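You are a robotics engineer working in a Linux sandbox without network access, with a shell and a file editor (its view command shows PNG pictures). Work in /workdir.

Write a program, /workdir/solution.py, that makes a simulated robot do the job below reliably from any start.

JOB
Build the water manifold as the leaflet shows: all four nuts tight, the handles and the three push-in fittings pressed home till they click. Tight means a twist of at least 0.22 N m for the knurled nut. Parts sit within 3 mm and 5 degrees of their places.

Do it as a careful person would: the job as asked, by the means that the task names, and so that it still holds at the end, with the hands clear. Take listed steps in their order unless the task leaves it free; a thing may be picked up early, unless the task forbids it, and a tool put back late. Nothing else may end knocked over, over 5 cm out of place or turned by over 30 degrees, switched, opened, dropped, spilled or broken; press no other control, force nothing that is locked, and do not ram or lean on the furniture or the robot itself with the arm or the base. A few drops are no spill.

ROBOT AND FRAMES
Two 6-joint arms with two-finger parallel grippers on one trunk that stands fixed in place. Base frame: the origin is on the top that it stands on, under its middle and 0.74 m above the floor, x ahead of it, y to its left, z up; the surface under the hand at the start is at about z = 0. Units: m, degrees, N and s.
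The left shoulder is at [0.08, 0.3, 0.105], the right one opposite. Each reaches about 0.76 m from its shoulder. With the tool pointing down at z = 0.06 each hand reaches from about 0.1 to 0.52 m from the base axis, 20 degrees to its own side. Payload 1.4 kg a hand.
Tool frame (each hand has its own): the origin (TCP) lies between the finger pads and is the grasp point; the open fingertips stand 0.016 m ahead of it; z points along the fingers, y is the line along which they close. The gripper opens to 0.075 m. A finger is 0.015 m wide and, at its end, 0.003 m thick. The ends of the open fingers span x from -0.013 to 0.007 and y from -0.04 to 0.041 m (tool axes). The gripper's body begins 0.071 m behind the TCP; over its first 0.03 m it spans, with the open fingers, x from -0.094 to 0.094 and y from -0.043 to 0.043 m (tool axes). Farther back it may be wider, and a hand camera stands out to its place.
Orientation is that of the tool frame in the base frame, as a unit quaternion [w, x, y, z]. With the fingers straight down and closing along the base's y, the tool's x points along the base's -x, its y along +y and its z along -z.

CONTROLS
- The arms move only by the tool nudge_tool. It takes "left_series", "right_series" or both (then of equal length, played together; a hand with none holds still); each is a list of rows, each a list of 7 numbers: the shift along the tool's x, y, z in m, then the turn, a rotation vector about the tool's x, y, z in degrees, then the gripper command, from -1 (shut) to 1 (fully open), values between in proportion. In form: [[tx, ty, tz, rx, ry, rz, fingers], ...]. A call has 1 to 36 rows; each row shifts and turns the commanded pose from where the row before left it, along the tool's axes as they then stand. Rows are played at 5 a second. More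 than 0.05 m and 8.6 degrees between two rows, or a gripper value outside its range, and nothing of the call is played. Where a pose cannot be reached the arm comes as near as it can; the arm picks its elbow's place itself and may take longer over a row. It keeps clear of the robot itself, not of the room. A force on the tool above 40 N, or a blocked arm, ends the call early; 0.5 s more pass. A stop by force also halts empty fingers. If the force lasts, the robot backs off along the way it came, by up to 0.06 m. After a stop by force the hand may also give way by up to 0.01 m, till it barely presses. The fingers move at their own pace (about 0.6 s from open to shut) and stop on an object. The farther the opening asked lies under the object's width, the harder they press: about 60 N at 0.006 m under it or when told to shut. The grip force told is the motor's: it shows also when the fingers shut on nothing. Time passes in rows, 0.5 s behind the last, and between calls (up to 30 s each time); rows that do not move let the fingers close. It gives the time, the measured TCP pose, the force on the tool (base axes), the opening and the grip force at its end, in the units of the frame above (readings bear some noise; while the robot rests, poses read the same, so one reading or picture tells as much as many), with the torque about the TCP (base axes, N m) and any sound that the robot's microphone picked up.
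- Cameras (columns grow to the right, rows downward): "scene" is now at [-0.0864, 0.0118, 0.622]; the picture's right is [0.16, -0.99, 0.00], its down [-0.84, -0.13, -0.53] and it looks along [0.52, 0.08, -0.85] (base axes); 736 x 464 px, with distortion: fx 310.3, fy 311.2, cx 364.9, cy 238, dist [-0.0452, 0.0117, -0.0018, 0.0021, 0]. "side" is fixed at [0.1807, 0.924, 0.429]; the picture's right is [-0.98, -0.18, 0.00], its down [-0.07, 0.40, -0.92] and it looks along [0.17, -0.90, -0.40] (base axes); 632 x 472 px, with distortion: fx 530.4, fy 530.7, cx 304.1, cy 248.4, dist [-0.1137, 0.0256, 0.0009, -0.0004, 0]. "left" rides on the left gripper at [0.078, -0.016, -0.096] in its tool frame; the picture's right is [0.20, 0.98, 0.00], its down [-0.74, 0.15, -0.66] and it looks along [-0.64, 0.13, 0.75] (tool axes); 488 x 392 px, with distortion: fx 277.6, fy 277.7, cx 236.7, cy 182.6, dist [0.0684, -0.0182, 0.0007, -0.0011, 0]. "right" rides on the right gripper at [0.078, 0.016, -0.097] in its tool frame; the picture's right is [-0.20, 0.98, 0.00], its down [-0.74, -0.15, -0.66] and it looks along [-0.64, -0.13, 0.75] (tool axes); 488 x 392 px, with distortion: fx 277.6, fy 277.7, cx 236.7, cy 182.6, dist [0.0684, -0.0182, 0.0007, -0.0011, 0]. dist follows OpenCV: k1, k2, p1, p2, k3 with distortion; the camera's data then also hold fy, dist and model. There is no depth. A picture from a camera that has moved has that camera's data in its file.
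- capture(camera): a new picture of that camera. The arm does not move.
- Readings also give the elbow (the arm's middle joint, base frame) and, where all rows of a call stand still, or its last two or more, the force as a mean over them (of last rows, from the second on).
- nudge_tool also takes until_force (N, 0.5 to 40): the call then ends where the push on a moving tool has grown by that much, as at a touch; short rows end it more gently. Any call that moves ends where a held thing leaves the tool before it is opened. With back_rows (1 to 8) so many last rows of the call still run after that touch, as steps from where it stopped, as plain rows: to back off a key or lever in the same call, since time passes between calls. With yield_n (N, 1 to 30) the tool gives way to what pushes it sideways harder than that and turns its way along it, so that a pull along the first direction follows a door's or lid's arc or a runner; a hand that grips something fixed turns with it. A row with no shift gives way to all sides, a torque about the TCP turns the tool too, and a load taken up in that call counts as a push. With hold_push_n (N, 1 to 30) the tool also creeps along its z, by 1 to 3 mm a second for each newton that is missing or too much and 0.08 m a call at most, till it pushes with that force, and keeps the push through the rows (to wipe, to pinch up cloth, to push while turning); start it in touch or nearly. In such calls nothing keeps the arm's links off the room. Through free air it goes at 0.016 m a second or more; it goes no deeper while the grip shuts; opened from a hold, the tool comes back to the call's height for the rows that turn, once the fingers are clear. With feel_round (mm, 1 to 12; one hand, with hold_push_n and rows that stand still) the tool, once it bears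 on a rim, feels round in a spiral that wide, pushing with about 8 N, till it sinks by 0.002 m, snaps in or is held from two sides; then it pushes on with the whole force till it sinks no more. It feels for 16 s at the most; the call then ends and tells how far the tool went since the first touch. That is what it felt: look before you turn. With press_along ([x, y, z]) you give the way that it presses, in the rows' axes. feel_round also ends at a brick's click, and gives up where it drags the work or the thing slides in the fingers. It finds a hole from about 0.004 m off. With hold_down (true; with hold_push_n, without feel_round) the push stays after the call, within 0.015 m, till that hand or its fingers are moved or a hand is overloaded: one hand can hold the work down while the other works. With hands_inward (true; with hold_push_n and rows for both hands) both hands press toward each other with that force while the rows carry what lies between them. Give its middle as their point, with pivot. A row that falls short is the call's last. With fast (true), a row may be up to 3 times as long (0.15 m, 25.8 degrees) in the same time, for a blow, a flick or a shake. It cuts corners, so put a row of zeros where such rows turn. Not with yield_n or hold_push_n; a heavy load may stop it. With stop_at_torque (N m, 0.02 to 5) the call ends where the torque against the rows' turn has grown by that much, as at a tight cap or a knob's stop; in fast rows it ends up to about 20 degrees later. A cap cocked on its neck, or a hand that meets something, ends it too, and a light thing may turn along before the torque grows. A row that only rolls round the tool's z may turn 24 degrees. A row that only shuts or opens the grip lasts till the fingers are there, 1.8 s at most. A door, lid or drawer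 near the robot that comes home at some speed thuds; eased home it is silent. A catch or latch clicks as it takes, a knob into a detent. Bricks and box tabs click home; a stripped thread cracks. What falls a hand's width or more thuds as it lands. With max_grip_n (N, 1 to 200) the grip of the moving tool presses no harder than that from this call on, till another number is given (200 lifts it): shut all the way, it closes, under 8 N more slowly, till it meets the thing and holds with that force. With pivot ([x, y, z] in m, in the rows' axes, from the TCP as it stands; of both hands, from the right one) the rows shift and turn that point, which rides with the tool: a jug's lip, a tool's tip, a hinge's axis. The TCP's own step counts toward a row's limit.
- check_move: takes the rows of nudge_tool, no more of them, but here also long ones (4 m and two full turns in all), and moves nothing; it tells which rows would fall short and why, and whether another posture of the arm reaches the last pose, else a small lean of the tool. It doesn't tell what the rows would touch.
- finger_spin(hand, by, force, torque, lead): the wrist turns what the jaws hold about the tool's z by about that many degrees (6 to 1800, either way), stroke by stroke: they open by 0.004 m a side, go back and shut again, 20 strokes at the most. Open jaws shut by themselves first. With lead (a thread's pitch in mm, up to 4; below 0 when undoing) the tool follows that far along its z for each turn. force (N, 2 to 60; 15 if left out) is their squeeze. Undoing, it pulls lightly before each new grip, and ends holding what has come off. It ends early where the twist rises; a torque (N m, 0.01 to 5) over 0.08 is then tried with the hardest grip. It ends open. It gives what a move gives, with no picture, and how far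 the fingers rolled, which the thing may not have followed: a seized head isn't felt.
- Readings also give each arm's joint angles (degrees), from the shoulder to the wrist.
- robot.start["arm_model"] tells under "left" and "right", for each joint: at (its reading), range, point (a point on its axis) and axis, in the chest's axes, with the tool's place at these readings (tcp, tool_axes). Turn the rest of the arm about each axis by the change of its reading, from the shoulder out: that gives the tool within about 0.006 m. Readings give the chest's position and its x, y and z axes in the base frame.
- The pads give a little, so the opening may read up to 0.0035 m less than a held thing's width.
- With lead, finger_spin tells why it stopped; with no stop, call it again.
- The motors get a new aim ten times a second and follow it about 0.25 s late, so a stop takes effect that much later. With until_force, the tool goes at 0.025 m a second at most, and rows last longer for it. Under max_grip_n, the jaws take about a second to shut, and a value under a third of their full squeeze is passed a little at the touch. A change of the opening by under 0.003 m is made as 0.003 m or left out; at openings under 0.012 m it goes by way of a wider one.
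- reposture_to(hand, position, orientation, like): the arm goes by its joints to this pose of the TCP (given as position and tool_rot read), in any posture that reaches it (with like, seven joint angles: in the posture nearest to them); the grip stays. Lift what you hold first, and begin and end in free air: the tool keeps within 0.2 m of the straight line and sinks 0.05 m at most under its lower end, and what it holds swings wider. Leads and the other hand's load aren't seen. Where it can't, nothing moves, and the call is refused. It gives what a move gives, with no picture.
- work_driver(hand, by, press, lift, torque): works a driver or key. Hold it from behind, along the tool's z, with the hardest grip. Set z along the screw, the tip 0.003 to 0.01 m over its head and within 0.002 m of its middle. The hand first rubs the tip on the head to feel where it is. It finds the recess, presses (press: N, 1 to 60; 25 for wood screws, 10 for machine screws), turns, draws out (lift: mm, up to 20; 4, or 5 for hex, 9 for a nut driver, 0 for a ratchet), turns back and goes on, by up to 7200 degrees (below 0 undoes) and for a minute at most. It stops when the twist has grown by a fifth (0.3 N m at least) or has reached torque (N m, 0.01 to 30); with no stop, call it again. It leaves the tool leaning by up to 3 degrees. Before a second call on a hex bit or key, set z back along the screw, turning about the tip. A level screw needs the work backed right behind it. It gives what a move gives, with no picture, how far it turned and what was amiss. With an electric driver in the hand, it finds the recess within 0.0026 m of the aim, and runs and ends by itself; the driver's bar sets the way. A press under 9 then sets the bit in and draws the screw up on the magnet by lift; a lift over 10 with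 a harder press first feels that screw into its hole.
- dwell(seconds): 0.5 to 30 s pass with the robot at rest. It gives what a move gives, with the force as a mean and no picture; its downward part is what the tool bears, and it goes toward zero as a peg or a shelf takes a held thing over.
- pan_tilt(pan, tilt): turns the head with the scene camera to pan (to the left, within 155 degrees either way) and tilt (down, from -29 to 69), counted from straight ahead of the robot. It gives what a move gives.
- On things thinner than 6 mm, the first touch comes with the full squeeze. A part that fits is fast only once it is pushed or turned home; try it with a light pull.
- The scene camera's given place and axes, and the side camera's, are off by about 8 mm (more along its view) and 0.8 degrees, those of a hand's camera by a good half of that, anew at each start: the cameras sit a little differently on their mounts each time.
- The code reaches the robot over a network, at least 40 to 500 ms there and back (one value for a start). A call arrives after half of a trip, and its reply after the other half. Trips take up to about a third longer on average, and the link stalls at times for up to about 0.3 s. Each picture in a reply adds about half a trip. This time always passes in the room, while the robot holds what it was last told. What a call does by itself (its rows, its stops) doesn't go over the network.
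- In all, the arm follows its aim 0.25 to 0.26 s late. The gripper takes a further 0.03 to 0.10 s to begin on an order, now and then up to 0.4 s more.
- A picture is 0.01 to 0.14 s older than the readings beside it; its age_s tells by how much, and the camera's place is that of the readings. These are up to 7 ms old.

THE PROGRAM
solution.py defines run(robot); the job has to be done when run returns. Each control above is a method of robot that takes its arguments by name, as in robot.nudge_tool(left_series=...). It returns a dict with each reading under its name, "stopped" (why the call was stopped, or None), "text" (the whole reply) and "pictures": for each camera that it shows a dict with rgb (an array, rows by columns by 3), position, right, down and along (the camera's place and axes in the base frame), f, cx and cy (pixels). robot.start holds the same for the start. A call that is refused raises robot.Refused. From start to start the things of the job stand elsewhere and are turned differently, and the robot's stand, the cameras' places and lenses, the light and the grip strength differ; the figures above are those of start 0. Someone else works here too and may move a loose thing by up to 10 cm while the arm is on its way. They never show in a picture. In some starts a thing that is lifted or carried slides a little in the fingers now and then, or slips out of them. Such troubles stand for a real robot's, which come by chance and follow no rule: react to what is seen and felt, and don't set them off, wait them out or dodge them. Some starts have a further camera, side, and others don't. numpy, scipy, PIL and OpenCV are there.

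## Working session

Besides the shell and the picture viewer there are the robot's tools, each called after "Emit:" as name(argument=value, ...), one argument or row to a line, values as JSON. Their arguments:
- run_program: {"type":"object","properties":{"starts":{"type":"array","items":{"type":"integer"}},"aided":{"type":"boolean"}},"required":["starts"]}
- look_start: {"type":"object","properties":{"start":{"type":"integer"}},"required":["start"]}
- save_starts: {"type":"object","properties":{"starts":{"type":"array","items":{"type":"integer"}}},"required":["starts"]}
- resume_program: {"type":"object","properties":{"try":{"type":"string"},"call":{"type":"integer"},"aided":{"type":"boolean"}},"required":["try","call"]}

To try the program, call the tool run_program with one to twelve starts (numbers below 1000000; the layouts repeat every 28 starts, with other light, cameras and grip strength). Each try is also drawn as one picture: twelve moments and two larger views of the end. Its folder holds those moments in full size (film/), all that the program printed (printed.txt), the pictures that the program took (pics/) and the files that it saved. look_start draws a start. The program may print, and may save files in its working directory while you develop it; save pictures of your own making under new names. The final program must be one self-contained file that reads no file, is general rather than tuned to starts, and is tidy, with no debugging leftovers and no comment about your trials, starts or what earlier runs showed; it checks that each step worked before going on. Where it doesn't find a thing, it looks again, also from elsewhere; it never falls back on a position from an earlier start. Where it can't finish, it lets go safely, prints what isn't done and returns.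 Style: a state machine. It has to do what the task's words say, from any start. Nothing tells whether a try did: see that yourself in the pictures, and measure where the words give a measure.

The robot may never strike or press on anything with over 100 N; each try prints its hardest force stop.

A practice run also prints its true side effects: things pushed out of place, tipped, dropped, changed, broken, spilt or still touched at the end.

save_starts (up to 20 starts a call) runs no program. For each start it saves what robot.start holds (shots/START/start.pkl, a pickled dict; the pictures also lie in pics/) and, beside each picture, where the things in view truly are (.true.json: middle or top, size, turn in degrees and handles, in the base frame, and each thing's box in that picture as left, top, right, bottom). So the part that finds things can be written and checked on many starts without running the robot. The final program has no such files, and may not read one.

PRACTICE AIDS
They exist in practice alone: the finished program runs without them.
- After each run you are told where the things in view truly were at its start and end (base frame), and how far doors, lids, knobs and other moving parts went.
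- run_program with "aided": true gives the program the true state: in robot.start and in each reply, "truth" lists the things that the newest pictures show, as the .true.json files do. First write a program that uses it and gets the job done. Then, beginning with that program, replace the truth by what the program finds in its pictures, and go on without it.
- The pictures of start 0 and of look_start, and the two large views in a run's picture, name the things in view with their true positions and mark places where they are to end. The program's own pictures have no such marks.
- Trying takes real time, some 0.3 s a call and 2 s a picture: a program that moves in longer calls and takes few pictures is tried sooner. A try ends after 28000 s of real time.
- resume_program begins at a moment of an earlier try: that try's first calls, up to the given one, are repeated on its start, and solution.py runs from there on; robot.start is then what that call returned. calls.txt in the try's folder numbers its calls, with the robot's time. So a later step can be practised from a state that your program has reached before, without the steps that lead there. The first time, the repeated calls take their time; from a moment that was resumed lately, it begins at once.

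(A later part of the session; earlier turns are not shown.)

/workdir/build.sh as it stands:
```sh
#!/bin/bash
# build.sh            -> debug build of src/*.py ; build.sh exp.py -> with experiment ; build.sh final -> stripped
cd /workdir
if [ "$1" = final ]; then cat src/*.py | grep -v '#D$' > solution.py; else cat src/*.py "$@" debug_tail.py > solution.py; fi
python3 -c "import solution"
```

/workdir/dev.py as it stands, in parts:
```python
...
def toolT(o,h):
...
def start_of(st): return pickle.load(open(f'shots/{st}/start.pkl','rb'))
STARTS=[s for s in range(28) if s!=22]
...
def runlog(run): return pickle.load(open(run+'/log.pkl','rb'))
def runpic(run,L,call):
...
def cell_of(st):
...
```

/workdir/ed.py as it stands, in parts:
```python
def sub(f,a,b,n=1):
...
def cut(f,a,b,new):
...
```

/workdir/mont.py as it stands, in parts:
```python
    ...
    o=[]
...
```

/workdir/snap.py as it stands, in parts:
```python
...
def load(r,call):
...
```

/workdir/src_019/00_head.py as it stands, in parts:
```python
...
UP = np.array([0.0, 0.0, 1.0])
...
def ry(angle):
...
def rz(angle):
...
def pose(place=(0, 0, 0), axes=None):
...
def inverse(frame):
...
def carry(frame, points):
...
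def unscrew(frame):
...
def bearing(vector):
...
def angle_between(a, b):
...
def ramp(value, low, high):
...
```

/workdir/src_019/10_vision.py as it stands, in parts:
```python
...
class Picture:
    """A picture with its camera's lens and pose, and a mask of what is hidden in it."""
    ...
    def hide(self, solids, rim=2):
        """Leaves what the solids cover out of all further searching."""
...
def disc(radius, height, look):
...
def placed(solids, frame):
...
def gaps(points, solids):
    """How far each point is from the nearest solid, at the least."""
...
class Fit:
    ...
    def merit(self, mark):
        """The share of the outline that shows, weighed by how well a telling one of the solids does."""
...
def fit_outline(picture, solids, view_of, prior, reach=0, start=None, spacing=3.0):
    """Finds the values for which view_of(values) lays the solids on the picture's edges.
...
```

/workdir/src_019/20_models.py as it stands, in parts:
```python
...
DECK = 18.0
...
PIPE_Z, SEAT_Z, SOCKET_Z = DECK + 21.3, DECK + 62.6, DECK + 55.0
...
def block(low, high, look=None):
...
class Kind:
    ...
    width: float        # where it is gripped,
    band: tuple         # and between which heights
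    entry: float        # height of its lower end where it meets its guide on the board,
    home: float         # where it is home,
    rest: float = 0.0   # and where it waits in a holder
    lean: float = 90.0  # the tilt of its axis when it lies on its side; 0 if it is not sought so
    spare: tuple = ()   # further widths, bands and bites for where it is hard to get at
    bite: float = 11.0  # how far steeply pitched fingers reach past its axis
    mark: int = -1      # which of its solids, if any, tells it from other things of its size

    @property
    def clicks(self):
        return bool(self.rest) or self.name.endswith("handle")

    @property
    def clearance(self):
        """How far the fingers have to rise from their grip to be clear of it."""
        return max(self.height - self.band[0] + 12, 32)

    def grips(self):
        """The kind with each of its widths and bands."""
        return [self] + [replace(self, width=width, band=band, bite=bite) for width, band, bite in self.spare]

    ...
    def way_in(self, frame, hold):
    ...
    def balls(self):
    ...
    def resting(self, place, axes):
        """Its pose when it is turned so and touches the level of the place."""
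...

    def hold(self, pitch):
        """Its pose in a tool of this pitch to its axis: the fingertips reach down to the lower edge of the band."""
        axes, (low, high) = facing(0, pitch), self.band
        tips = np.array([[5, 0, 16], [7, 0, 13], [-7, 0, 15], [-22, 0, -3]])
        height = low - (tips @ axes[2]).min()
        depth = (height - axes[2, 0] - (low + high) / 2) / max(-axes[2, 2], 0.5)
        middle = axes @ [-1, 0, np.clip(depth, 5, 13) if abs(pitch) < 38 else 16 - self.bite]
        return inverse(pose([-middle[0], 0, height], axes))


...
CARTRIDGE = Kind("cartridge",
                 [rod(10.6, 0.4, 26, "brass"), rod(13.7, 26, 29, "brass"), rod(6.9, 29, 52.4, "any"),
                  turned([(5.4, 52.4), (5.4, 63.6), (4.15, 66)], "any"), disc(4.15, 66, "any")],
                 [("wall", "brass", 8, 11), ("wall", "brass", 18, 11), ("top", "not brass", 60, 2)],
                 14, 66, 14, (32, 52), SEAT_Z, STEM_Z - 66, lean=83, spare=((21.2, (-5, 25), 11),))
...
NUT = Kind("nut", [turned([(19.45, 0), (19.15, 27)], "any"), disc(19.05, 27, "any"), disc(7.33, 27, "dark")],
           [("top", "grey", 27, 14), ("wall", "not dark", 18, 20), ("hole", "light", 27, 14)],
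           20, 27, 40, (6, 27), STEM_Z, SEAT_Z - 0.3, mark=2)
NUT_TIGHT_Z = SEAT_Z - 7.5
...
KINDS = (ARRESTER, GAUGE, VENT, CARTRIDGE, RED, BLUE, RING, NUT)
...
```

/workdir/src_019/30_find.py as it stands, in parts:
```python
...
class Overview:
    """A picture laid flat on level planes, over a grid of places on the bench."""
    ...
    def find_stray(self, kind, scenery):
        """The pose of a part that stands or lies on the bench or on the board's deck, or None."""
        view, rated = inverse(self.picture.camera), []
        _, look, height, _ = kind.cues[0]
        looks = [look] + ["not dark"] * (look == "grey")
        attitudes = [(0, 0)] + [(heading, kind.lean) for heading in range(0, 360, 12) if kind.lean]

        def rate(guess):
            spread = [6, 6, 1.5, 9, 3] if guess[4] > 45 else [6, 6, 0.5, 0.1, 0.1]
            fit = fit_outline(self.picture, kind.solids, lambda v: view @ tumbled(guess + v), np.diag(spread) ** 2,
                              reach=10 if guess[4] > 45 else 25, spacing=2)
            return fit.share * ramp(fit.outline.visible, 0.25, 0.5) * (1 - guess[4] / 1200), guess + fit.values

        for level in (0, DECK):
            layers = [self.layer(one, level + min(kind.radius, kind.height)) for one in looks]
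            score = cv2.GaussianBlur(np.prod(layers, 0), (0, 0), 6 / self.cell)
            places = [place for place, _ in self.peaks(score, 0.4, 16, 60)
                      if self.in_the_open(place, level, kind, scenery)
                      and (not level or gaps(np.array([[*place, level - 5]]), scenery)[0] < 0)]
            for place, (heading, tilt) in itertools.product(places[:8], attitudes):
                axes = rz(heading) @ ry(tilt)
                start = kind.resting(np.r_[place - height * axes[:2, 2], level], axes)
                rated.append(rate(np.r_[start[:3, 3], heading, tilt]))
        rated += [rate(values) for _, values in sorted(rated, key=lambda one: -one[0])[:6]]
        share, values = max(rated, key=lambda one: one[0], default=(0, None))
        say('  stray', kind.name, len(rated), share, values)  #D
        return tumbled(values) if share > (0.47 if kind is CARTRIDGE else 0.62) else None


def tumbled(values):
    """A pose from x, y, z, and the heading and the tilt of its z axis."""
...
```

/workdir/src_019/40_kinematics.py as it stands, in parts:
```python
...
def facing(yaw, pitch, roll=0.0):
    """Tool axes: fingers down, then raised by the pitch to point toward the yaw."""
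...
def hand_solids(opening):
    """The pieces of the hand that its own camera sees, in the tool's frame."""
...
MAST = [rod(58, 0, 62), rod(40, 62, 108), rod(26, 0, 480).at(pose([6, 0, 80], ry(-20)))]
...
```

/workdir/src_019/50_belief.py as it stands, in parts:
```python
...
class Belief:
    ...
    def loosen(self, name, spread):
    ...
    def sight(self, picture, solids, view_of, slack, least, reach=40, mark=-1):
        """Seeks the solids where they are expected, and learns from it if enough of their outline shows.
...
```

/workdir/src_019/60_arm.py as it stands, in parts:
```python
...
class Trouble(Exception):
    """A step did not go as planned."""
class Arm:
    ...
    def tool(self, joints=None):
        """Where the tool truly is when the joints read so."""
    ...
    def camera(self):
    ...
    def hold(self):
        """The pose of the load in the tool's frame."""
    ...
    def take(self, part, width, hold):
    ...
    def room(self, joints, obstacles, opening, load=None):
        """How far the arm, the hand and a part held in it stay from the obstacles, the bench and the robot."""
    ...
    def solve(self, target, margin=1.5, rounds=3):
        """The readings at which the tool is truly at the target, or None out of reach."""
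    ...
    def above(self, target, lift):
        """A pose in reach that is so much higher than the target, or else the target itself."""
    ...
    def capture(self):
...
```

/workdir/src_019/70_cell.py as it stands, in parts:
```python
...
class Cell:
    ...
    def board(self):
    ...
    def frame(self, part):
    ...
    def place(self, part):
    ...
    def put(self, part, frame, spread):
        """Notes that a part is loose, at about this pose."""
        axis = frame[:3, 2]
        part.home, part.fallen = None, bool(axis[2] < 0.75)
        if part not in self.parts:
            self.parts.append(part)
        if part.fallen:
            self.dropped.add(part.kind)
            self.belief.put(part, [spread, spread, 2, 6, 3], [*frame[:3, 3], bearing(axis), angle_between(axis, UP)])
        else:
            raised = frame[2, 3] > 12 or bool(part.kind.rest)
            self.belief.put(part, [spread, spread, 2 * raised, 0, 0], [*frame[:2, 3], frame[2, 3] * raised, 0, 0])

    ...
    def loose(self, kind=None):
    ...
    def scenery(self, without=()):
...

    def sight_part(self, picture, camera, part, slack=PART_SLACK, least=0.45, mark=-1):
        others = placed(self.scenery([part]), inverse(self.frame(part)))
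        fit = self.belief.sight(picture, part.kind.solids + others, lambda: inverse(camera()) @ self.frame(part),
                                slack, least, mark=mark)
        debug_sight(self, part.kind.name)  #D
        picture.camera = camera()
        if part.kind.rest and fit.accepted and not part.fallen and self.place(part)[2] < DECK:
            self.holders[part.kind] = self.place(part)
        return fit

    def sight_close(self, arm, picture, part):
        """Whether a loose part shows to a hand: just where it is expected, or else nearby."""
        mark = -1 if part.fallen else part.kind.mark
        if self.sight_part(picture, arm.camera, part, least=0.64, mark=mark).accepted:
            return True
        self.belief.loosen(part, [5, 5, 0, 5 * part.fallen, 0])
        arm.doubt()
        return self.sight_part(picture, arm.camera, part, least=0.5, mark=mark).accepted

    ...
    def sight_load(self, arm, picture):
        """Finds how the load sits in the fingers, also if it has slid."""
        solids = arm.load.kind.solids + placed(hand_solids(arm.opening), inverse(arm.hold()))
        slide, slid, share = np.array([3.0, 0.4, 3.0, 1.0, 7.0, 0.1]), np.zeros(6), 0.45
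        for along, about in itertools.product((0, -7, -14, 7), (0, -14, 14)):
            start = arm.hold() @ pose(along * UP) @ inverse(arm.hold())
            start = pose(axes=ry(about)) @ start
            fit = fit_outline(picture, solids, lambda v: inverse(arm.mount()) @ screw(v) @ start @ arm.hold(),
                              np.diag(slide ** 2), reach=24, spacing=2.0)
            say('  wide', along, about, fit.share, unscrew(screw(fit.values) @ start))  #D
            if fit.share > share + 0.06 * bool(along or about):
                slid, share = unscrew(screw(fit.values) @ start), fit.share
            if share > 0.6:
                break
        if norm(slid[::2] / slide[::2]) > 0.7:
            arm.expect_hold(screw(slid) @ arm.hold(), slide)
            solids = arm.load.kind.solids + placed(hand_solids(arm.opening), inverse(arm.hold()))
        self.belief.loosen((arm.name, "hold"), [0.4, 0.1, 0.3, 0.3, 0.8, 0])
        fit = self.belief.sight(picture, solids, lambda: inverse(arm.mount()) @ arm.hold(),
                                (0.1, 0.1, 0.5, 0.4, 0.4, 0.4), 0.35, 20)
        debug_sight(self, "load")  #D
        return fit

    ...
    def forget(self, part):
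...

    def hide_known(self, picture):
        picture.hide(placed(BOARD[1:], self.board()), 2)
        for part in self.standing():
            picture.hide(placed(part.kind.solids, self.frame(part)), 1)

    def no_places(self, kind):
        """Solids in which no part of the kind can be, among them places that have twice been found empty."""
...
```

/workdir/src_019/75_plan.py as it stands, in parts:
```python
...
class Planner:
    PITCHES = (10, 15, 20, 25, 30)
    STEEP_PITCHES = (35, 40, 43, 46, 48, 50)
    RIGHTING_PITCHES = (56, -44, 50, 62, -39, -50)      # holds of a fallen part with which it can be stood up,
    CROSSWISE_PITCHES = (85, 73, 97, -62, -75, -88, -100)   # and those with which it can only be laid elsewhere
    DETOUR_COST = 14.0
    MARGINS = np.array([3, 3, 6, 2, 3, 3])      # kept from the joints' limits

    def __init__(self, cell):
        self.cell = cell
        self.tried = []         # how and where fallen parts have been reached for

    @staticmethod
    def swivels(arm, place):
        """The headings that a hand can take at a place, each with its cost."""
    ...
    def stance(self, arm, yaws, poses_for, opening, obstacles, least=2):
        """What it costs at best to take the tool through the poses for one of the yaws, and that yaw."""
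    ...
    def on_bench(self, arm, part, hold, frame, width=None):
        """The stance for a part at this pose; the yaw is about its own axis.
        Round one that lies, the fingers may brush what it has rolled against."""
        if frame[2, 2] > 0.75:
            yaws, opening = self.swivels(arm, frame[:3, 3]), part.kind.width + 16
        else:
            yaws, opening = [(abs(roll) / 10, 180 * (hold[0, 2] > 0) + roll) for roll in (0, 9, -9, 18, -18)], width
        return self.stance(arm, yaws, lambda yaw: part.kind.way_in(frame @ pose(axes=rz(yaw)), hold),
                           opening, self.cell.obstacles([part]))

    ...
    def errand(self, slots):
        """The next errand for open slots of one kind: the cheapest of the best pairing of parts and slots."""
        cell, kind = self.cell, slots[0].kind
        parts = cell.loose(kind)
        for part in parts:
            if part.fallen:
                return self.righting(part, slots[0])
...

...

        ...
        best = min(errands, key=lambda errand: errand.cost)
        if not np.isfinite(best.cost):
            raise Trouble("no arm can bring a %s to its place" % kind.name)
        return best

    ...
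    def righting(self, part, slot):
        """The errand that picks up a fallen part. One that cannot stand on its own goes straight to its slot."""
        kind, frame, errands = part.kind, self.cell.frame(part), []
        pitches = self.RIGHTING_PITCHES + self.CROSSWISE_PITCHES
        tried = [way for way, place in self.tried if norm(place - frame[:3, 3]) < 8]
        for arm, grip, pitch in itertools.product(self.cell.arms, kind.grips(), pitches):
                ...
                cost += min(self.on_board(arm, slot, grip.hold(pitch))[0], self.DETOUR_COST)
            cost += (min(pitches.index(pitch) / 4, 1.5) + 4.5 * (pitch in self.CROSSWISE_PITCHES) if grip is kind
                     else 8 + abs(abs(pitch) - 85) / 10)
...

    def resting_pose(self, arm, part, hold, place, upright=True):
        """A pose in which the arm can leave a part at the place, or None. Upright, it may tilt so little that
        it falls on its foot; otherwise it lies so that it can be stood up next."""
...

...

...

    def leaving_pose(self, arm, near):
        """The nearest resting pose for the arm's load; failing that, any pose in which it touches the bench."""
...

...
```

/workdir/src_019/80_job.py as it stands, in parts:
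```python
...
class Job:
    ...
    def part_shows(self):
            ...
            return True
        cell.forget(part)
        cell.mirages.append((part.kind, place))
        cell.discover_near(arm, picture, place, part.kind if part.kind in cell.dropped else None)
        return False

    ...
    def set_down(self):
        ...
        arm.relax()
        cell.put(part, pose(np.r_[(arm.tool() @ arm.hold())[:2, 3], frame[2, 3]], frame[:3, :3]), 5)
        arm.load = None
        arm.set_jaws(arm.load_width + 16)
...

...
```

```bash
cd /workdir && python3 - <<'EOF'
from ed import *
sub('20','''    mark: int = -1      # which of its solids, if any, tells it from other things of its size
''','''    mark: int = -1      # which of its solids, if any, tells it from other things of its size
    underside: tuple = ()   # the solids that show if it can land upside down; the last of them is then the mark
''')
sub('20','''    def grips(self):''','''    def outline(self, tilt):
        """The solids to seek when its axis is tilted by so much, and their mark."""
        if tilt < 45:
            return self.solids, self.mark
        solids = self.solids + list(self.underside)
        return solids, len(solids) - 1 if tilt > 135 and self.underside else -1

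    def grips(self):''')
sub('20','''        axes, (low, high) = facing(0, pitch), self.band
''','''        if abs(pitch) > 110:
            return self.hold(pitch - 180 * np.sign(pitch)) @ pose(self.height * UP, ry(180))
        axes, (low, high) = facing(0, pitch), self.band
''')
sub('20','''STEM_Z, SEAT_Z - 0.3, mark=2)''','''STEM_Z, SEAT_Z - 0.3, mark=2, underside=(disc(19.3, 0, "any"), disc(15.4, 0, "dark")))''')
sub('30','''        """The pose of a part that stands or lies on the bench or on the board's deck, or None."""''',
'''        """The pose of a part that stands, lies or is upside down on the bench or the board's deck, or None."""''')
sub('30','''for heading in range(0, 360, 12) if kind.lean]

        def rate(guess):
            spread = [6, 6, 1.5, 9, 3] if guess[4] > 45 else [6, 6, 0.5, 0.1, 0.1]
            fit = fit_outline(self.picture, kind.solids, lambda v: view @ tumbled(guess + v), np.diag(spread) ** 2,
                              reach=10 if guess[4] > 45 else 25, spacing=2)
            return fit.share * ramp(fit.outline.visible, 0.25, 0.5) * (1 - guess[4] / 1200), guess + fit.values
''','''for heading in range(0, 360, 12) if kind.lean]
        attitudes += [(0, 180)] * bool(kind.underside)

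        def rate(guess):
            (solids, mark), lies = kind.outline(guess[4]), 45 < guess[4] < 135
            spread = [6, 6, 1.5, 9, 3] if lies else [6, 6, 0.5, 0.1, 0.1]
            fit = fit_outline(self.picture, solids, lambda v: view @ tumbled(guess + v), np.diag(spread) ** 2,
                              reach=10 if lies else 25, spacing=2)
            return fit.merit(mark) * ramp(fit.outline.visible, 0.25, 0.5) * (1 - 0.07 * lies), guess + fit.values
''')
sub('70','''    def sight_part(self, picture, camera, part, slack=PART_SLACK, least=0.45, mark=-1):
        others = placed(self.scenery([part]), inverse(self.frame(part)))
        fit = self.belief.sight(picture, part.kind.solids + others, lambda: inverse(camera()) @ self.frame(part),
                                slack, least, mark=mark)''','''    def sight_part(self, picture, camera, part, slack=PART_SLACK, least=0.45, by_mark=False):
        solids, mark = part.kind.outline(self.belief[part][4])
        others = placed(self.scenery([part]), inverse(self.frame(part)))
        fit = self.belief.sight(picture, solids + others, lambda: inverse(camera()) @ self.frame(part),
                                slack, least, mark=mark if by_mark else -1)''')
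sub('70','''        mark = -1 if part.fallen else part.kind.mark
        if self.sight_part(picture, arm.camera, part, least=0.64, mark=mark).accepted:''','''        if self.sight_part(picture, arm.camera, part, least=0.64, by_mark=True).accepted:''')
sub('70','''least=0.5, mark=mark).accepted''','''least=0.5, by_mark=True).accepted''')
sub('70','''        if part.fallen:
            self.dropped.add(part.kind)
            self.belief.put(part, [spread, spread, 2, 6, 3], [*frame[:3, 3], bearing(axis), angle_between(axis, UP)])
''','''        if part.fallen:
            self.dropped.add(part.kind)
            attitude, doubt = ((0, 180), (0, 0)) if axis[2] < -0.75 else ((bearing(axis), angle_between(axis, UP)), (6, 3))
            self.belief.put(part, [spread, spread, 2, *doubt], [*frame[:3, 3], *attitude])
''')
sub('70','''        solids = arm.load.kind.solids + placed(hand_solids(arm.opening), inverse(arm.hold()))
        slide, slid, share = np.array([3.0, 0.4, 3.0, 1.0, 7.0, 0.1]), np.zeros(6), 0.45
        for along, about in itertools.product((0, -7, -14, 7), (0, -14, 14)):
''','''        kind = arm.load.kind
        own, _ = kind.outline(self.belief[arm.load][4])
        solids = own + placed(hand_solids(arm.opening), inverse(arm.hold()))
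        slide, slid, share = np.array([3.0, 0.4, 3.0, 1.0, 7.0, 0.1]), np.zeros(6), 0.45
        for along, about in itertools.product((*np.arange(0, kind.band[0] - kind.height, -7), 7), (0, -14, 14)):
''')
sub('70','''            solids = arm.load.kind.solids + placed(hand_solids(arm.opening), inverse(arm.hold()))
        self.belief.loosen((arm.name, "hold")''','''            solids = own + placed(hand_solids(arm.opening), inverse(arm.hold()))
        self.belief.loosen((arm.name, "hold")''')
sub('70','''    def hide_known(self, picture):''','''    def dismiss(self, part):
        """Forgets a part that is not to be had where it seemed to be."""
        self.mirages.append((part.kind, carry(self.frame(part), part.kind.height / 2 * UP) * [1, 1, 0]))
        self.forget(part)

    def hide_known(self, picture):''')
sub('80','''        cell.forget(part)
        cell.mirages.append((part.kind, place))
''','''        cell.dismiss(part)
''')
sub('75','''        if not np.isfinite(best.cost):
            raise Trouble("no hand can get at the fallen %s" % kind.name)''','''        if not np.isfinite(best.cost):
            self.cell.dismiss(part)
            raise Trouble("no hand can get at what looks like a fallen %s" % kind.name)''')
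EOF
sed -n '/def sight_load/,/return fit/p' src/70_cell.py; sed -n 150,258p src/60_arm.py
```

```text
    def sight_load(self, arm, picture):
        """Finds how the load sits in the fingers, also if it has slid."""
        kind = arm.load.kind
        own, _ = kind.outline(self.belief[arm.load][4])
        solids = own + placed(hand_solids(arm.opening), inverse(arm.hold()))
        slide, slid, share = np.array([3.0, 0.4, 3.0, 1.0, 7.0, 0.1]), np.zeros(6), 0.45
        for along, about in itertools.product((*np.arange(0, kind.band[0] - kind.height, -7), 7), (0, -14, 14)):
            start = arm.hold() @ pose(along * UP) @ inverse(arm.hold())
            start = pose(axes=ry(about)) @ start
            fit = fit_outline(picture, solids, lambda v: inverse(arm.mount()) @ screw(v) @ start @ arm.hold(),
                              np.diag(slide ** 2), reach=24, spacing=2.0)
            say('  wide', along, about, fit.share, unscrew(screw(fit.values) @ start))  #D
            if fit.share > share + 0.06 * bool(along or about):
                slid, share = unscrew(screw(fit.values) @ start), fit.share
            if share > 0.6:
                break
        if norm(slid[::2] / slide[::2]) > 0.7:
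            arm.expect_hold(screw(slid) @ arm.hold(), slide)
            solids = own + placed(hand_solids(arm.opening), inverse(arm.hold()))
        self.belief.loosen((arm.name, "hold"), [0.4, 0.1, 0.3, 0.3, 0.8, 0])
        fit = self.belief.sight(picture, solids, lambda: inverse(arm.mount()) @ arm.hold(),
                                (0.1, 0.1, 0.5, 0.4, 0.4, 0.4), 0.35, 20)
        debug_sight(self, "load")  #D
        return fit
        return bearing(place[:2] - foot_of(self.side)[:2])

    # -- orders

    def note(self, reply):
        """Takes in the readings of a reply. The aim is known to lie within the joints' friction of them."""
        self.reply, before = reply, self.joints
        self.sounds += "".join(line for line in reply["text"].splitlines() if line.startswith("heard"))
        self.joints = joints_for(self.side, self.reading())
        self.belief.fade((self.name, "play"), self.PLAY, 0.93 * np.exp(-np.abs(self.joints - before).max() / 60))
        if "measured one" in (reply["stopped"] or "") or "out of reach" in reply["text"]:
            self.aim = self.reading()

    def follow(self, aims, expect_stop=False, **options):
        """Plays aims that are given as the readings would be."""
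        for first in range(0, len(aims), 36):
            stretch = [self.aim, *aims[first:first + 36]]
            steps = [unscrew(inverse(before) @ after) for before, after in itertools.pairwise(stretch)]
            jaws = np.clip(2 * self.jaws / WIDEST - 1, -1, 1)
            rows = [np.r_[step[:3] / 1000, step[3:], jaws].tolist() for step in steps]
            reply = self.robot.nudge_tool(**{self.name + "_series": rows}, **options)
            self.aim = stretch[-1]
            self.note(reply)
            if "would meet" in reply["text"] and not expect_stop:
                self.shyness += np.clip(self.own_room(self.joints, self.opening) + 3, 3, 12)
            short = "out of reach" in reply["text"] and norm(difference(self.reading(), aims[-1])) > 5
            if short or reply["stopped"]:
                if expect_stop:
                    break
                raise Trouble(reply["stopped"] or "the %s arm fell short of its aim" % self.name)
        return self.reply

    def anchor(self, friction=0.6):
        """In free air the aim lies within the joints' friction of the readings: this keeps it from drifting."""
        if norm(difference(self.reading(), self.aim)[:3]) > 5 + 8 * friction: say('  lag', friction, difference(self.reading(), self.aim))  #D
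        if self.lag() > 11 + 15 * friction and np.abs(self.joints - PARKED).max() > 15:
            raise Trouble("something holds the %s hand up" % self.name)
        aimed = joints_for(self.side, self.aim)
        self.aim = chain(self.side, np.clip(aimed, self.joints - friction, self.joints + friction))[-1]

    def swing(self, route):
        """Goes through postures, straight in the joints, with a gentle start and end."""
        aims, start = [], joints_for(self.side, self.aim)
        for end in route:
            way = np.abs(end - start)
            tool_turn = way[0] + abs((end - start)[1:4].sum()) + way[4:].sum()
            count = int(2 + max(way[:3].sum() / 3.0, way[3:].sum() / 4.0, tool_turn / 5.0))
            for share in (1 - np.cos(np.linspace(0, np.pi, count + 1)[1:])) / 2:
                aims.append(chain(self.side, start + share * (end - start))[-1])
            start = end
        self.follow(aims)
        self.anchor()

    def aim_for(self, target):
        return self.aim_at(self.posture(target))

    def aim_at(self, joints):
        return chain(self.side, np.clip(joints, LOW + 0.3, HIGH - 0.3))[-1]

    def line_to(self, aim, step):
        way = difference(aim, self.aim)
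        count = int(1 + max(norm(way[:3]) / step, norm(way[3:]) / 5))
        line = [nudged(self.aim, way * (row + 1) / count) for row in range(count)]
        return [self.aim_at(joints_for(self.side, aim)) for aim in line]

    def glide(self, target, step=12.0, **options):
        """Goes to a true pose in a straight line."""
        return self.follow(self.line_to(self.aim_for(target), step), **options)

    def settle(self, target, vigour=1.0, free=True):
        """Goes to a true pose with a fading shake, which frees the joints from their friction."""
        aim = self.aim_for(target)
        joints = joints_for(self.side, aim)
        shakes = [self.aim_at(joints + self.SHAKE * vigour * (1 - row / 8) * (-1) ** row) for row in range(8)]
        self.follow(self.line_to(aim, 12.0) + shakes + [aim] * 2)
        if free:
            self.anchor(0.05)

    def bear(self, joints, force):
        """Bears down with a force (N) on what holds the arm at these joints. Each joint is aimed beyond its
        place by its share of the load, which keeps the tool from tilting."""
        torques = force * np.degrees(levers(self.side, joints)[2]) / 1000
        aim = self.aim_at(joints - np.degrees(torques / self.STIFFNESS))
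        self.follow(self.line_to(aim, 4.0), expect_stop=True)

    def relax(self):
        """Brings the aim to where the tool is, so that it presses on nothing."""
        for _ in range(3):
            if norm(difference(self.reading(), self.aim)) > 3:
                self.follow(self.line_to(self.aim_at(self.joints), 6.0), expect_stop=True)

    def withdraw(self, height):
        """Lifts the hand, and tells whether it came free."""
        joints = self.raised(self.joints, height + 4)
        aim = self.aim_at(self.joints if joints is None else joints)
        reply = self.follow(self.line_to(aim, 5.0), expect_stop=True)
        return "out of reach" in reply["text"] or norm(difference(self.reading(), aim)[:3]) < 22

    def set_jaws(self, opening, **options):
        self.jaws = opening
        return self.follow([self.aim] * 3, **options)

    def capture(self):
        picture = Picture(self.robot.capture(camera=self.name)["pictures"][self.name])
        if self.nominal_mount is None:
            self.nominal_mount = inverse(self.reading()) @ picture.given
        return picture
```

```bash
cd /workdir && python3 - <<'EOF'
from ed import *
sub('70','''            attitude, doubt = ((0, 180), (0, 0)) if axis[2] < -0.75 else ((bearing(axis), angle_between(axis, UP)), (6, 3))
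            self.belief.put(part, [spread, spread, 2, *doubt], [*frame[:3, 3], *attitude])
''','''            lies = axis[2] > -0.75
            self.belief.put(part, [spread, spread, 2, 6 * lies, 3 * lies],
                            [*frame[:3, 3], bearing(axis), angle_between(axis, UP)])
''')
sub('20','''    def hold(self, pitch):''','''    def settled(self, place, axis):
        """The pose into which it falls when it is let go on the bench with its axis pointing so."""
        tilt = 0 if axis[2] > 0.75 else 180 if axis[2] < -0.75 else self.lean or 90
        return self.resting(place * [1, 1, 0], rz(bearing(axis)) @ ry(tilt))

    def hold(self, pitch):''')
sub('80','''        cell.put(part, pose(np.r_[(arm.tool() @ arm.hold())[:2, 3], frame[2, 3]], frame[:3, :3]), 5)
''','''        cell.put(part, part.kind.settled((arm.tool() @ arm.hold())[:3, 3], frame[:3, 2]), 5)
''')
sub('75','''        if frame[2, 2] > 0.75:
            yaws, opening = self.swivels(arm, frame[:3, 3]), part.kind.width + 16
        else:''','''        if abs(frame[2, 2]) > 0.75:
            yaws = [(cost, bearing(rz(heading)[:, 0] @ frame[:3, :3] * frame[2, 2]))
                    for cost, heading in self.swivels(arm, frame[:3, 3])]
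            opening = part.kind.width + 16
        else:''')
sub('75','''    DETOUR_COST = 14.0''','''    TIPPING_PITCHES = (-130, -136, -142, 146, 152)      # holds of an upturned part with which it can be laid down,
    SHIFTING_PITCHES = (-170,)                          # and those with which it can only be put elsewhere
    DETOUR_COST = 14.0''')
sub('75','''        pitches = self.RIGHTING_PITCHES + self.CROSSWISE_PITCHES
''','''        good, poor = ((self.TIPPING_PITCHES, self.SHIFTING_PITCHES) if frame[2, 2] < -0.75
                      else (self.RIGHTING_PITCHES, self.CROSSWISE_PITCHES))
        pitches = good + poor
''')
sub('75','''4.5 * (pitch in self.CROSSWISE_PITCHES) if grip is kind''','''4.5 * (pitch in poor) if grip is kind''')
cut('75','''        """A pose in which the arm can leave a part at the place, or None. Upright''','''    def leaving_pose''','''        """A pose in which the arm can leave a part at the place, or None. It may be askew by so little that it
        falls on its foot, or else on its side, lying so that it can be stood up next."""
        kind, obstacles, way = part.kind, self.cell.obstacles([part]), -np.sign(hold[0, 2])
        next_hold = kind.hold(self.RIGHTING_PITCHES[int(way < 0)])
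        topple, shares = bearing([kind.height / 2, kind.radius]), np.array([0, 0.2, 0.4])

        def frame(yaw, tilt):
            return kind.resting(place, rz(yaw) @ ry(way * tilt))

        for tilt in topple * shares if upright else kind.lean + 45 * shares:
            def poses_for(yaw):
                return kind.way_in(frame(yaw, tilt), hold) + (
                    [] if upright else kind.way_in(frame(yaw, kind.lean), next_hold))

            _, yaw = self.stance(arm, self.swivels(arm, place), poses_for, kind.width + 16, obstacles, 13)
            if yaw is not None:
                return frame(yaw, tilt)
        return None

''')
EOF
cat ed.py; sed -n '/def resting_pose/,/def round_nut/p' src/75_plan.py | tail -22; cat dry.py
```

```text
def sub(f,a,b,n=1):
    import glob
    f=glob.glob('/workdir/src/%s*.py'%f)[0] if f[:2].isdigit() else f
    s=open(f).read(); assert s.count(a)>=1,(f,a); assert n==0 or s.count(a)==1,('many',f,a); open(f,'w').write(s.replace(a,b))
def cut(f,a,b,new):
    import glob
    f=glob.glob('/workdir/src/%s*.py'%f)[0]; s=open(f).read(); i=s.index(a); j=s.index(b,i); open(f,'w').write(s[:i]+new+s[j:])
                    [] if upright else kind.way_in(frame(yaw, kind.lean), next_hold))

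            _, yaw = self.stance(arm, self.swivels(arm, place), poses_for, kind.width + 16, obstacles, 13)
            if yaw is not None:
                return frame(yaw, tilt)
        return None

    def leaving_pose(self, arm, near):
        """The nearest resting pose for the arm's load; failing that, any pose in which it touches the bench."""
        places = sorted(self.free_places(arm.load), key=lambda place: norm(place - near))
        for upright, place in itertools.product([True] * (not arm.load.kind.rest) + [False], places[:6] + places[6::5]):
            frame = self.resting_pose(arm, arm.load, arm.hold(), place, upright)
            if frame is not None:
                return frame
        for place in places:
            frame = arm.load.kind.resting(place, facing(arm.heading(place), 10) @ arm.hold()[:3, :3])
            way = arm.load.kind.way_in(frame, arm.hold())
            if self.stance(arm, [(0, 0)], lambda _: way, arm.opening + 16, self.cell.obstacles())[1] is not None:
                return frame
        raise Trouble("there is no free place in reach")

    def round_nut(self, arm, slot, pitch, swivel, rise=0.0):
"""kinematic dry run of solution.py on saved layouts (vision stubbed): python3 dry.py [starts]"""
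import os
os.environ['OMP_NUM_THREADS']=os.environ['OPENBLAS_NUM_THREADS']='1'
import sys,pickle,time,types,numpy as np,solution as S
from tr import truth
from multiprocessing import Pool
class R:
    class Refused(Exception): pass
    def __init__(s,st):
        s.start=pickle.load(open(f'/workdir/shots/{st}/start.pkl','rb')); s.o=dict(s.start,stopped=None,text='heard: snap'); s.T={};s.n=0;s.pics=0
        for h in S.SIDES:
            q=s.o[h+'_tool_rot']; s.T[h]=S.pose(1000*np.array(s.o[h+'_position']),S.Rotation.from_quat([*q[1:],q[0]]).as_matrix())
    def nudge_tool(s,**k):
        s.n+=1; s.o=dict(s.o,stopped=None)
        for h in S.SIDES:
            for r in k.get(h+'_series',[]):
                assert S.norm(r[:3])<=.05 and S.norm(r[3:6])<=8.6,r
                s.T[h]=s.T[h]@S.screw(np.array(r[:6])*[1e3,1e3,1e3,1,1,1]); s.o['t']+=.2
                q=S.joints_for(S.SIDES[h],s.T[h]); assert (q>S.LOW).all() and (q<S.HIGH).all(),q
                op=(r[6]+1)*37.5
                s.o[h+'_opening']=(op if op>1 else s.job.slot.kind.width-1)/1e3
            x,y,z,w=S.Rotation.from_matrix(s.T[h][:3,:3]).as_quat(); s.o[h+'_tool_rot']=[w,x,y,z]; s.o[h+'_position']=s.T[h][:3,3]/1e3
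            s.o[h+'_torque']=[0,0,.6]
        if 'stop_at_torque' in k: s.o['stopped']='torque'
        s.o['t']+=.8; return s.o
    def pan_tilt(s,**k): return s.o
    def dwell(s,**k): return s.o
    def capture(s,camera): s.pics+=1; return dict(s.o,pictures={camera:s.start['pictures'][camera]})
OK=types.SimpleNamespace(accepted=True,share=1.,outline=types.SimpleNamespace(visible=1))
def layout(st):
    f=f'/workdir/shots/{st}/layout.pkl'
    if not os.path.exists(f):
        c=S.Cell(R(st)); pic,cam=c.overlook(0,0); c.locate_board(pic,cam); c.discover(S.Overview(pic,(-150,-650),(820,650),3.),cam,c.FAR_SLACK)
        P=[(p.kind.name,c.place(p)) for p in c.parts if p.kind.rest]; B=c.board()
        for n,xy in (('vent',(250,260)),('gauge',(155,-65)),('arrester',(175,-170))):
            if n not in dict(P): P.append((n,S.carry(B,[*xy,7])))
        for (n,p) in truth(st):
            n={'valve cartridge':'cartridge','packing ring':'ring','knurled nut':'nut','valve handle':'handle'}.get(n)
            if n:
                p=1e3*np.array(p)*[1,1,0]; P.append((('blue ' if S.carry(S.inverse(B),p)[1]>0 else 'red ')+n if n=='handle' else n,p))
        pickle.dump((c.belief['board'],S.find_leaflet(pic,c.belief['board']),P),open(f,'wb'))
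    return pickle.load(open(f,'rb'))
def one(st):
    os.chdir('/workdir'); b,l,P=layout(st); r=R(st); os.makedirs(f'/tmp/dry{st}',exist_ok=True); os.chdir(f'/tmp/dry{st}'); open('say.txt','w'); sys.stdout=open('out.txt','w')
    j=r.job=S.Job(r); c=j.cell; K={k.name:k for k in S.KINDS}; S.tru=lambda *a,**k:0
    c.belief.put('board',[1,1,1],b); c.leaflet=S.placed(S.LEAFLET,S.on_bench(l))
    for n,p in P:
        q=S.Part(K[n]); c.parts.append(q); c.put(q,S.pose(p),1)
        if q.kind.rest: c.holders[q.kind]=p
    for a in c.arms: c.belief.mean[c.belief.blocks[a.name,'offsets']]=eval(os.environ.get('OFF','0'))
    for k in S.KINDS:
        for s in [s for s in c.slots if s.kind is k][:max(c.missing(k),0)]: s.done=True
    c.bench=S.Overview(S.Picture(r.start['pictures']['scene']),(-150,-650),(820,650),3.); c.bench.layer=lambda *a:np.ones(c.bench.grid.shape[:2],np.float32)
    for n in('sight_part','sight_board','sight_fingers','sight_load'): setattr(c,n,lambda *a,**k:OK)
    c.sight_fitted=lambda pic,p,**k:np.array([0,0,-4*(p.kind is S.NUT and p.home[2,3]>74),0,0,0.]); c.locate_board=lambda *a:True; c.discover=lambda *a,**k:None; c.hide_hand=lambda a,p:p
    def survey():
        c.park_arms()
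        return j.calibrate
    j.survey=j.glance=survey
    if hasattr(j,'prove'): j.twist=lambda *a:0.4
    t=time.time()
    try: j.run()
    except Exception: import traceback; print(traceback.format_exc()[-700:])
    sys.stdout.close(); sys.stdout=sys.__stdout__; L=open('say.txt').read().split('\n')
    E=[l.split() for l in L if ' errand ' in l]
    return f"{st}: t{r.o['t']:.0f} n{r.n} p{r.pics} cpu{time.time()-t:.0f} lack{[l.split()[3] for l in L if 'lack' in l]} "+' '.join(e[3][0]+e[4]+('' if e[-1]=='None' else 'F')+('(%.0f)'%float(e[2]) if float(e[2])>6 else '') for e in E)+' '+' '.join({''.join(l.split()[2:]) for l in L if 'strokes' in l})+'\n'+'\n'.join(x[:110] for x in dict.fromkeys(open('out.txt').read()[-800:].split('\n')))
if __name__=='__main__':
    with Pool(2,maxtasksperchild=1) as p:
        for x in p.imap(one,list(map(int,sys.argv[1:])) or [s for s in range(28) if s!=22]): print(x.strip())
```

```bash
cd /workdir && cat > flip0.py <<'EOF'
from dev import *
import collections
from multiprocessing import Pool
def one(a):
    st,kn,tilt,seed=a; rng=np.random.default_rng(seed); c=cell_of(st); pl=Planner(c); kind={k.name:k for k in KINDS}[kn]
    c.bench=Overview(Picture(start_of(st)['pictures']['scene']),(-150,-650),(820,650),3.); c.bench.layer=lambda *a:np.ones(c.bench.grid.shape[:2],np.float32)
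    if kind is NUT:
        for s in c.slots[:8]:
            p=c.loose(s.kind)
            if p: s.part=p[0]; p[0].home=pose([s.x,s.y,s.kind.home])
    part=c.loose(kind)[rng.integers(len(c.loose(kind)))]; slot=[s for s in c.slots if s.kind is kind][rng.integers(4)]; a0=c.place(part).copy()
    while True:
        p=(a0+rng.uniform(0,1)*(c.above(slot,0)-a0)+rng.normal(size=3)*30)*[1,1,0]; l=carry(inverse(c.board()),p)
        deck=abs(l[0])<100 and abs(l[1])<160; p[2]=DECK*deck
        f=kind.resting(p,rz(rng.uniform(0,360))@ry(tilt)); pts=carry(f,kind.balls()[:,:3]); mid=carry(inverse(c.board()),carry(f,[0,0,min(kind.height/2,22)]))
        if gaps(pts+UP,c.obstacles([part])+MAST+c.arms[0].base+c.arms[1].base).min()>0 and (not deck or (abs(mid[0])<100 and abs(mid[1])<160)): break
    c.put(part,f,1); steps=[]; info=(st,mid.round()[:2],round(bearing(inverse(c.board())[:3,:3]@f[:3,2])))
    try:
        while part.fallen and len(steps)<6:
            e=pl.righting(part,slot); steps.append(e.pitch); e.arm.take(part,e.grip.width,e.grip.hold(e.pitch))
            fr=pl.leaving_pose(e.arm,e.stopover); e.arm.load=None; c.put(part,kind.settled(fr[:3,3],fr[:3,2]),1); steps[-1]=(e.pitch,round(angle_between(fr[:3,2],UP)))
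    except Trouble as t: return kn,tilt,deck,False,steps,str(t)[:14],info
    return kn,tilt,deck,not part.fallen,steps,'',info
if __name__=='__main__':
    J=[(st,kn,t,st*10+i) for kn,t in (('nut',180),('nut',90),('cartridge',83)) for st in STARTS for i in range(int(sys.argv[1]))]
    with Pool(2) as p: R=p.map(one,J)
    print(sorted(collections.Counter((r[0],r[1],'deck' if r[2] else 'bench',bool(r[3])) for r in R).items()))
    print(collections.Counter(str(r[4]) for r in R if r[1]==180).most_common(5))
    for r in R:
        if not r[3]: print(r[0],r[1],r[4],r[5],*r[6])
EOF
time timeout 570 python3 flip0.py 1
```

```text
[(('cartridge', 83, 'bench', True), 21), (('cartridge', 83, 'deck', False), 3), (('cartridge', 83, 'deck', True), 3), (('nut', 90, 'bench', False), 9), (('nut', 90, 'bench', True), 14), (('nut', 90, 'deck', False), 3), (('nut', 90, 'deck', True), 1), (('nut', 180, 'bench', False), 18), (('nut', 180, 'bench', True), 3), (('nut', 180, 'deck', False), 6)]
[('[(-142, 152), (-142, 152), (-136, 146), (152, 142), (-170, 180), (146, 136)]', 9), ('[]', 3), ('[(-170, 180), (-142, 152), (-136, 146), (152, 142), (-170, 180), (146, 136)]', 2), ('[(152, 142), (-142, 152), (-136, 146), (152, 142), (146, 136), (62, 22)]', 1), ('[(152, 142), (152, 142), (-142, 152), (-136, 146), (146, 136), (73, 63)]', 1)]
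nut 180 [(152, 142), (152, 142), (-142, 152), (-136, 146), (146, 136), (73, 63)]  1 [ -36. -211.] 50
nut 180 [(-170, 180), (-142, 152), (-136, 146), (152, 142), (-170, 180), (146, 136)]  2 [  60. -200.] -19
nut 180 [(-142, 152), (-142, 152), (-136, 146), (152, 142), (-170, 180), (146, 136)]  3 [111. 181.] -48
nut 180 [(-142, 152), (-142, 152), (-136, 146), (152, 142), (-170, 180), (146, 136)]  4 [-20. 198.] -28
nut 180 [(-142, 152), (-142, 152), (-136, 146), (152, 142), (146, 136), (97, 87)]  5 [ -56. -228.] -5
nut 180 [(-142, 152), (-142, 152), (-136, 146), (152, 142), (-170, 180), (146, 136)]  6 [108. 311.] -162
nut 180 [] no hand can ge 7 [84. 75.] 164
nut 180 [(-142, 152), (-142, 152), (-136, 146), (152, 142), (-170, 180), (146, 136)]  8 [ -60. -369.] 80
nut 180 [(-170, 180), (-142, 152), (-136, 146), (152, 142), (146, 136), (97, 87)]  9 [ 77. 136.] 45
nut 180 [(-142, 152), (-142, 152), (-136, 146), (152, 142), (-170, 180), (146, 136)]  11 [ 48. 212.] -44
nut 180 [(-142, 152), (-136, 146), (152, 142), (-170, 180), (146, 136), (97, 87)]  12 [ -39. -225.] 158
nut 180 [(-142, 152), (-142, 152), (-136, 146), (152, 142), (-170, 180), (146, 136)]  13 [135. 411.] 165
nut 180 [(-142, 152), (-142, 152), (-136, 146), (152, 142), (-170, 180), (146, 136)]  14 [-10. 264.] -159
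nut 180 [(-170, 180), (-142, 152), (-136, 146), (152, 142), (-170, 180), (146, 136)]  15 [ 92. 139.] -147
nut 180 [(-136, 146), (-142, 152), (-136, 146), (152, 142), (-170, 180), (146, 136)]  16 [-33. 181.] 130
nut 180 [(-142, 152), (-142, 152), (-136, 146), (152, 142), (-170, 180), (146, 136)]  17 [  45. -254.] -50
nut 180 [(-142, 152), (-142, 152), (-136, 146), (-170, 180), (-142, 152), (-136, 146)]  18 [ 79. 226.] -145
nut 180 [(-170, 180), (-142, 152), (-142, 152), (-136, 146), (152, 142), (-170, 180)]  20 [-40. 180.] 129
nut 180 [(-142, 152), (-142, 152), (-136, 146), (152, 142), (-170, 180), (-142, 152)]  21 [-82.  34.] -96
nut 180 [(-142, 152), (-142, 152), (-136, 146), (-170, 180), (-142, 152), (152, 142)]  23 [104. 272.] -27
nut 180 [(-142, 152), (-142, 152), (-136, 146), (152, 142), (-170, 180), (146, 136)]  24 [  38. -343.] 23
nut 180 [(-136, 146), (-142, 152), (-136, 146), (152, 142), (146, 136), (85, 75)]  25 [  56. -212.] 99
nut 180 [] no hand can ge 26 [  3. -71.] -20
nut 180 [] no hand can ge 27 [13. 97.] 110
nut 90 [] no hand can ge 0 [ -73. -181.] -32
nut 90 [(97, 87), (73, 63), (85, 75), (97, 87), (73, 63), (85, 75)]  1 [ -27. -201.] 50
nut 90 [] no hand can ge 3 [120. 171.] -48
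nut 90 [(97, 87), (97, 87), (85, 75), (73, 63), (-75, 85), (-75, 85)]  7 [ 92. 350.] 5
nut 90 [] no hand can ge 10 [-115. -192.] -168
nut 90 [] no hand can ge 15 [ 81. 131.] -147
nut 90 [(97, 87), (97, 87), (85, 75), (73, 63), (97, 87), (85, 75)]  17 [  54. -264.] -50
nut 90 [(97, 87), (97, 87), (85, 75), (73, 63), (97, 87), (85, 75)]  21 [  -7. -148.] -23
nut 90 [(97, 87), (97, 87), (-88, 98), (-75, 85), (-62, 72), (-75, 85)]  23 [116. 266.] -27
nut 90 [(97, 87), (97, 87), (85, 75), (97, 87), (85, 75), (97, 87)]  24 [  50. -337.] 23
nut 90 [] no hand can ge 25 [  24. -179.] -169
nut 90 [] no hand can ge 27 [  8. 110.] 110
cartridge 83 [] no hand can ge 1 [  12. -141.] -62
cartridge 83 [] no hand can ge 5 [ -13. -143.] -127
cartridge 83 [] no hand can ge 25 [ 19. -91.] -91
real	3m0.684s
user	5m36.228s
sys	0m0.402s
```

```bash
cd /workdir && ./build.sh && cat > stray0.py <<'EOF'
from dev import *
import dev
def say(*a): print(*a)
dev.say=say
run='runs/019_start1043'; L=runlog(run)
for c in (414,416,422):
    cell=cell_of(7); cell.parts=[q for q in cell.parts if q.kind.rest]; p=runpic(run,L,c); D={d['name']:d for d in L['dump'][::-1] if d['call']==c}
    cam=cell.board()@inverse(D['board']['view']) if 'board' in D else pose([340.3,143.4,0])@inverse(D['nut']['view'])
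    o=L['log'][c-2][2]; p.camera=inverse(toolT(o,p.name))@p.given; p.hide(hand_solids(1000*o[p.name+'_opening'])); p.camera=cam
    cell.hide_known(p); v=Overview(p,np.array([200,0]),np.array([540,340]),2.); print(c,end=' '); v.find_stray(NUT,cell.no_places(NUT))
import snap
for c in (112,114):
    j=snap.load('019_1025',c); import solution as S; S.say=lambda *a:0; S.debug_sight=lambda *a:0
    f=j.cell.sight_load(j.arm,j.arm.capture()); print(c,f.share,S.unscrew(j.arm.hold()@S.inverse(S.CARTRIDGE.hold(j.errand.pitch))))
EOF
python3 stray0.py
```

```text
414   stray nut 262 0.4388499927622665 [490.121 151.114  21.715 196.657  87.869]
416   stray nut 262 0.8618732935721336 [328.373 141.905  28.407   0.002 179.974]
422   stray nut 262 0.49731228324674387 [467.524 179.202  18.365 123.132  89.112]
112 0.6923685047356617 [10.4  0.1 26.  -0.4 -0.9  0.1]
114 0.6033340080871004 [10.5  0.1 26.  -0.1  1.2  0.1]
```

```bash
cd /workdir; cat > t.py <<'EOF'
from dev import *
c=cell_of(7); c.parts=[]; c.holders={}; arm=c.arms[0]; ob=[block([2000,0,0],[2010,10,10])]
for kind in (NUT,CARTRIDGE):
  for h,tilt in ((56,90),(50,90),(62,90),(-44,-90),(-39,-90),(-50,-90),(-130,-180),(-136,-180),(146,180),(-136,-90),(-136,-99),(-142,-108),(146,99),(146,108),(152,108)):
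    if kind is CARTRIDGE:
        if abs(h)>90: continue
        tilt=83*np.sign(tilt)
    out=[]
    for r in (200,250,300,350,400,450):
        fr=kind.resting(np.array([60.+r,300,0]),ry(tilt)); js=[arm.solve(t,Planner.MARGINS,1) for t in kind.way_in(fr,kind.hold(h))]
        out.append('-' if any(j is None for j in js) else '%.0f'%min(arm.room(j,ob,56) for j in js))
    print(kind.name,h,tilt,*out)
EOF
python3 t.py
```

```text
nut 56 90 - - - - - -
nut 50 90 - - - - - -
nut 62 90 20 - - - - -
nut -44 -90 -46 -10 12 12 12 12
nut -39 -90 - -14 -0 -0 -0 -0
nut -50 -90 -45 -11 27 27 27 27
nut -130 -180 - 1 1 1 1 1
nut -136 -180 -36 4 16 16 16 16
nut 146 180 - - - - - -
nut -136 -90 - - - - - -
nut -136 -99 - - - - - -
nut -142 -108 - - - - - -
nut 146 99 -32 9 13 13 13 13
nut 146 108 -31 14 37 37 37 37
nut 152 108 -29 9 22 22 22 22
cartridge 56 83 - - - - - -
cartridge 50 83 - - - - - -
cartridge 62 83 24 - - - - -
cartridge -44 -83 -48 -41 -0 26 26 26
cartridge -39 -83 -50 -42 -6 14 14 14
cartridge -50 -83 -47 -35 11 36 36 36
```

```bash
cd /workdir && python3 - <<'EOF'
from ed import *
sub('75',"poses_for, kind.width + 16, obstacles, 13)","poses_for, kind.width + 16, obstacles, 10)")
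sub('75',"TIPPING_PITCHES = (-130, -136, -142, 146, 152)      #","TIPPING_PITCHES = (-135, -142, 142, 150)            #")
sub('75',"SHIFTING_PITCHES = (-170,)                          #","SHIFTING_PITCHES = (-170, 178, 165)                 #")
sub('20','''STEM_Z, SEAT_Z - 0.3, mark=2, underside=''','''STEM_Z, SEAT_Z - 0.3, spare=((40, (18, 27), 4),), mark=2,
           underside=''')
EOF
sed -i "s/for kn,t in (('nut',180),('nut',90),('cartridge',83))/for kn,t in (('nut',180),('nut',90),('cartridge',83))[:int(sys.argv[2])]/" flip0.py; time timeout 570 python3 flip0.py 2 2 | cut -c1-220
```

```text
[(('nut', 90, 'bench', False), 2), (('nut', 90, 'bench', True), 42), (('nut', 90, 'deck', False), 6), (('nut', 90, 'deck', True), 4), (('nut', 180, 'bench', True), 37), (('nut', 180, 'deck', False), 3), (('nut', 180, 'de
[('[(-142, 108), (-50, 22)]', 14), ('[(-142, 108), (62, 22)]', 12), ('[(150, 108), (62, 22)]', 6), ('[(-170, 180), (-142, 108), (-50, 22)]', 6), ('[]', 3)]
nut 180 [] no hand can ge 7 [84. 75.] 164
nut 180 [] no hand can ge 9 [ 15. -10.] -35
nut 180 [] no hand can ge 26 [  3. -71.] -20
nut 90 [] no hand can ge 5 [ -7. -26.] -3
nut 90 [] no hand can ge 6 [  -8. -118.] 167
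nut 90 [] no hand can ge 10 [-115. -192.] -168
nut 90 [] no hand can ge 10 [ -2. -55.] -70
nut 90 [] no hand can ge 15 [ 81. 131.] -147
nut 90 [] no hand can ge 17 [  4. -25.] -22
nut 90 [] no hand can ge 23 [-5. -9.] -150
nut 90 [] no hand can ge 27 [-130. -242.] 177
real	1m18.057s
user	2m29.247s
sys	0m0.434s
```

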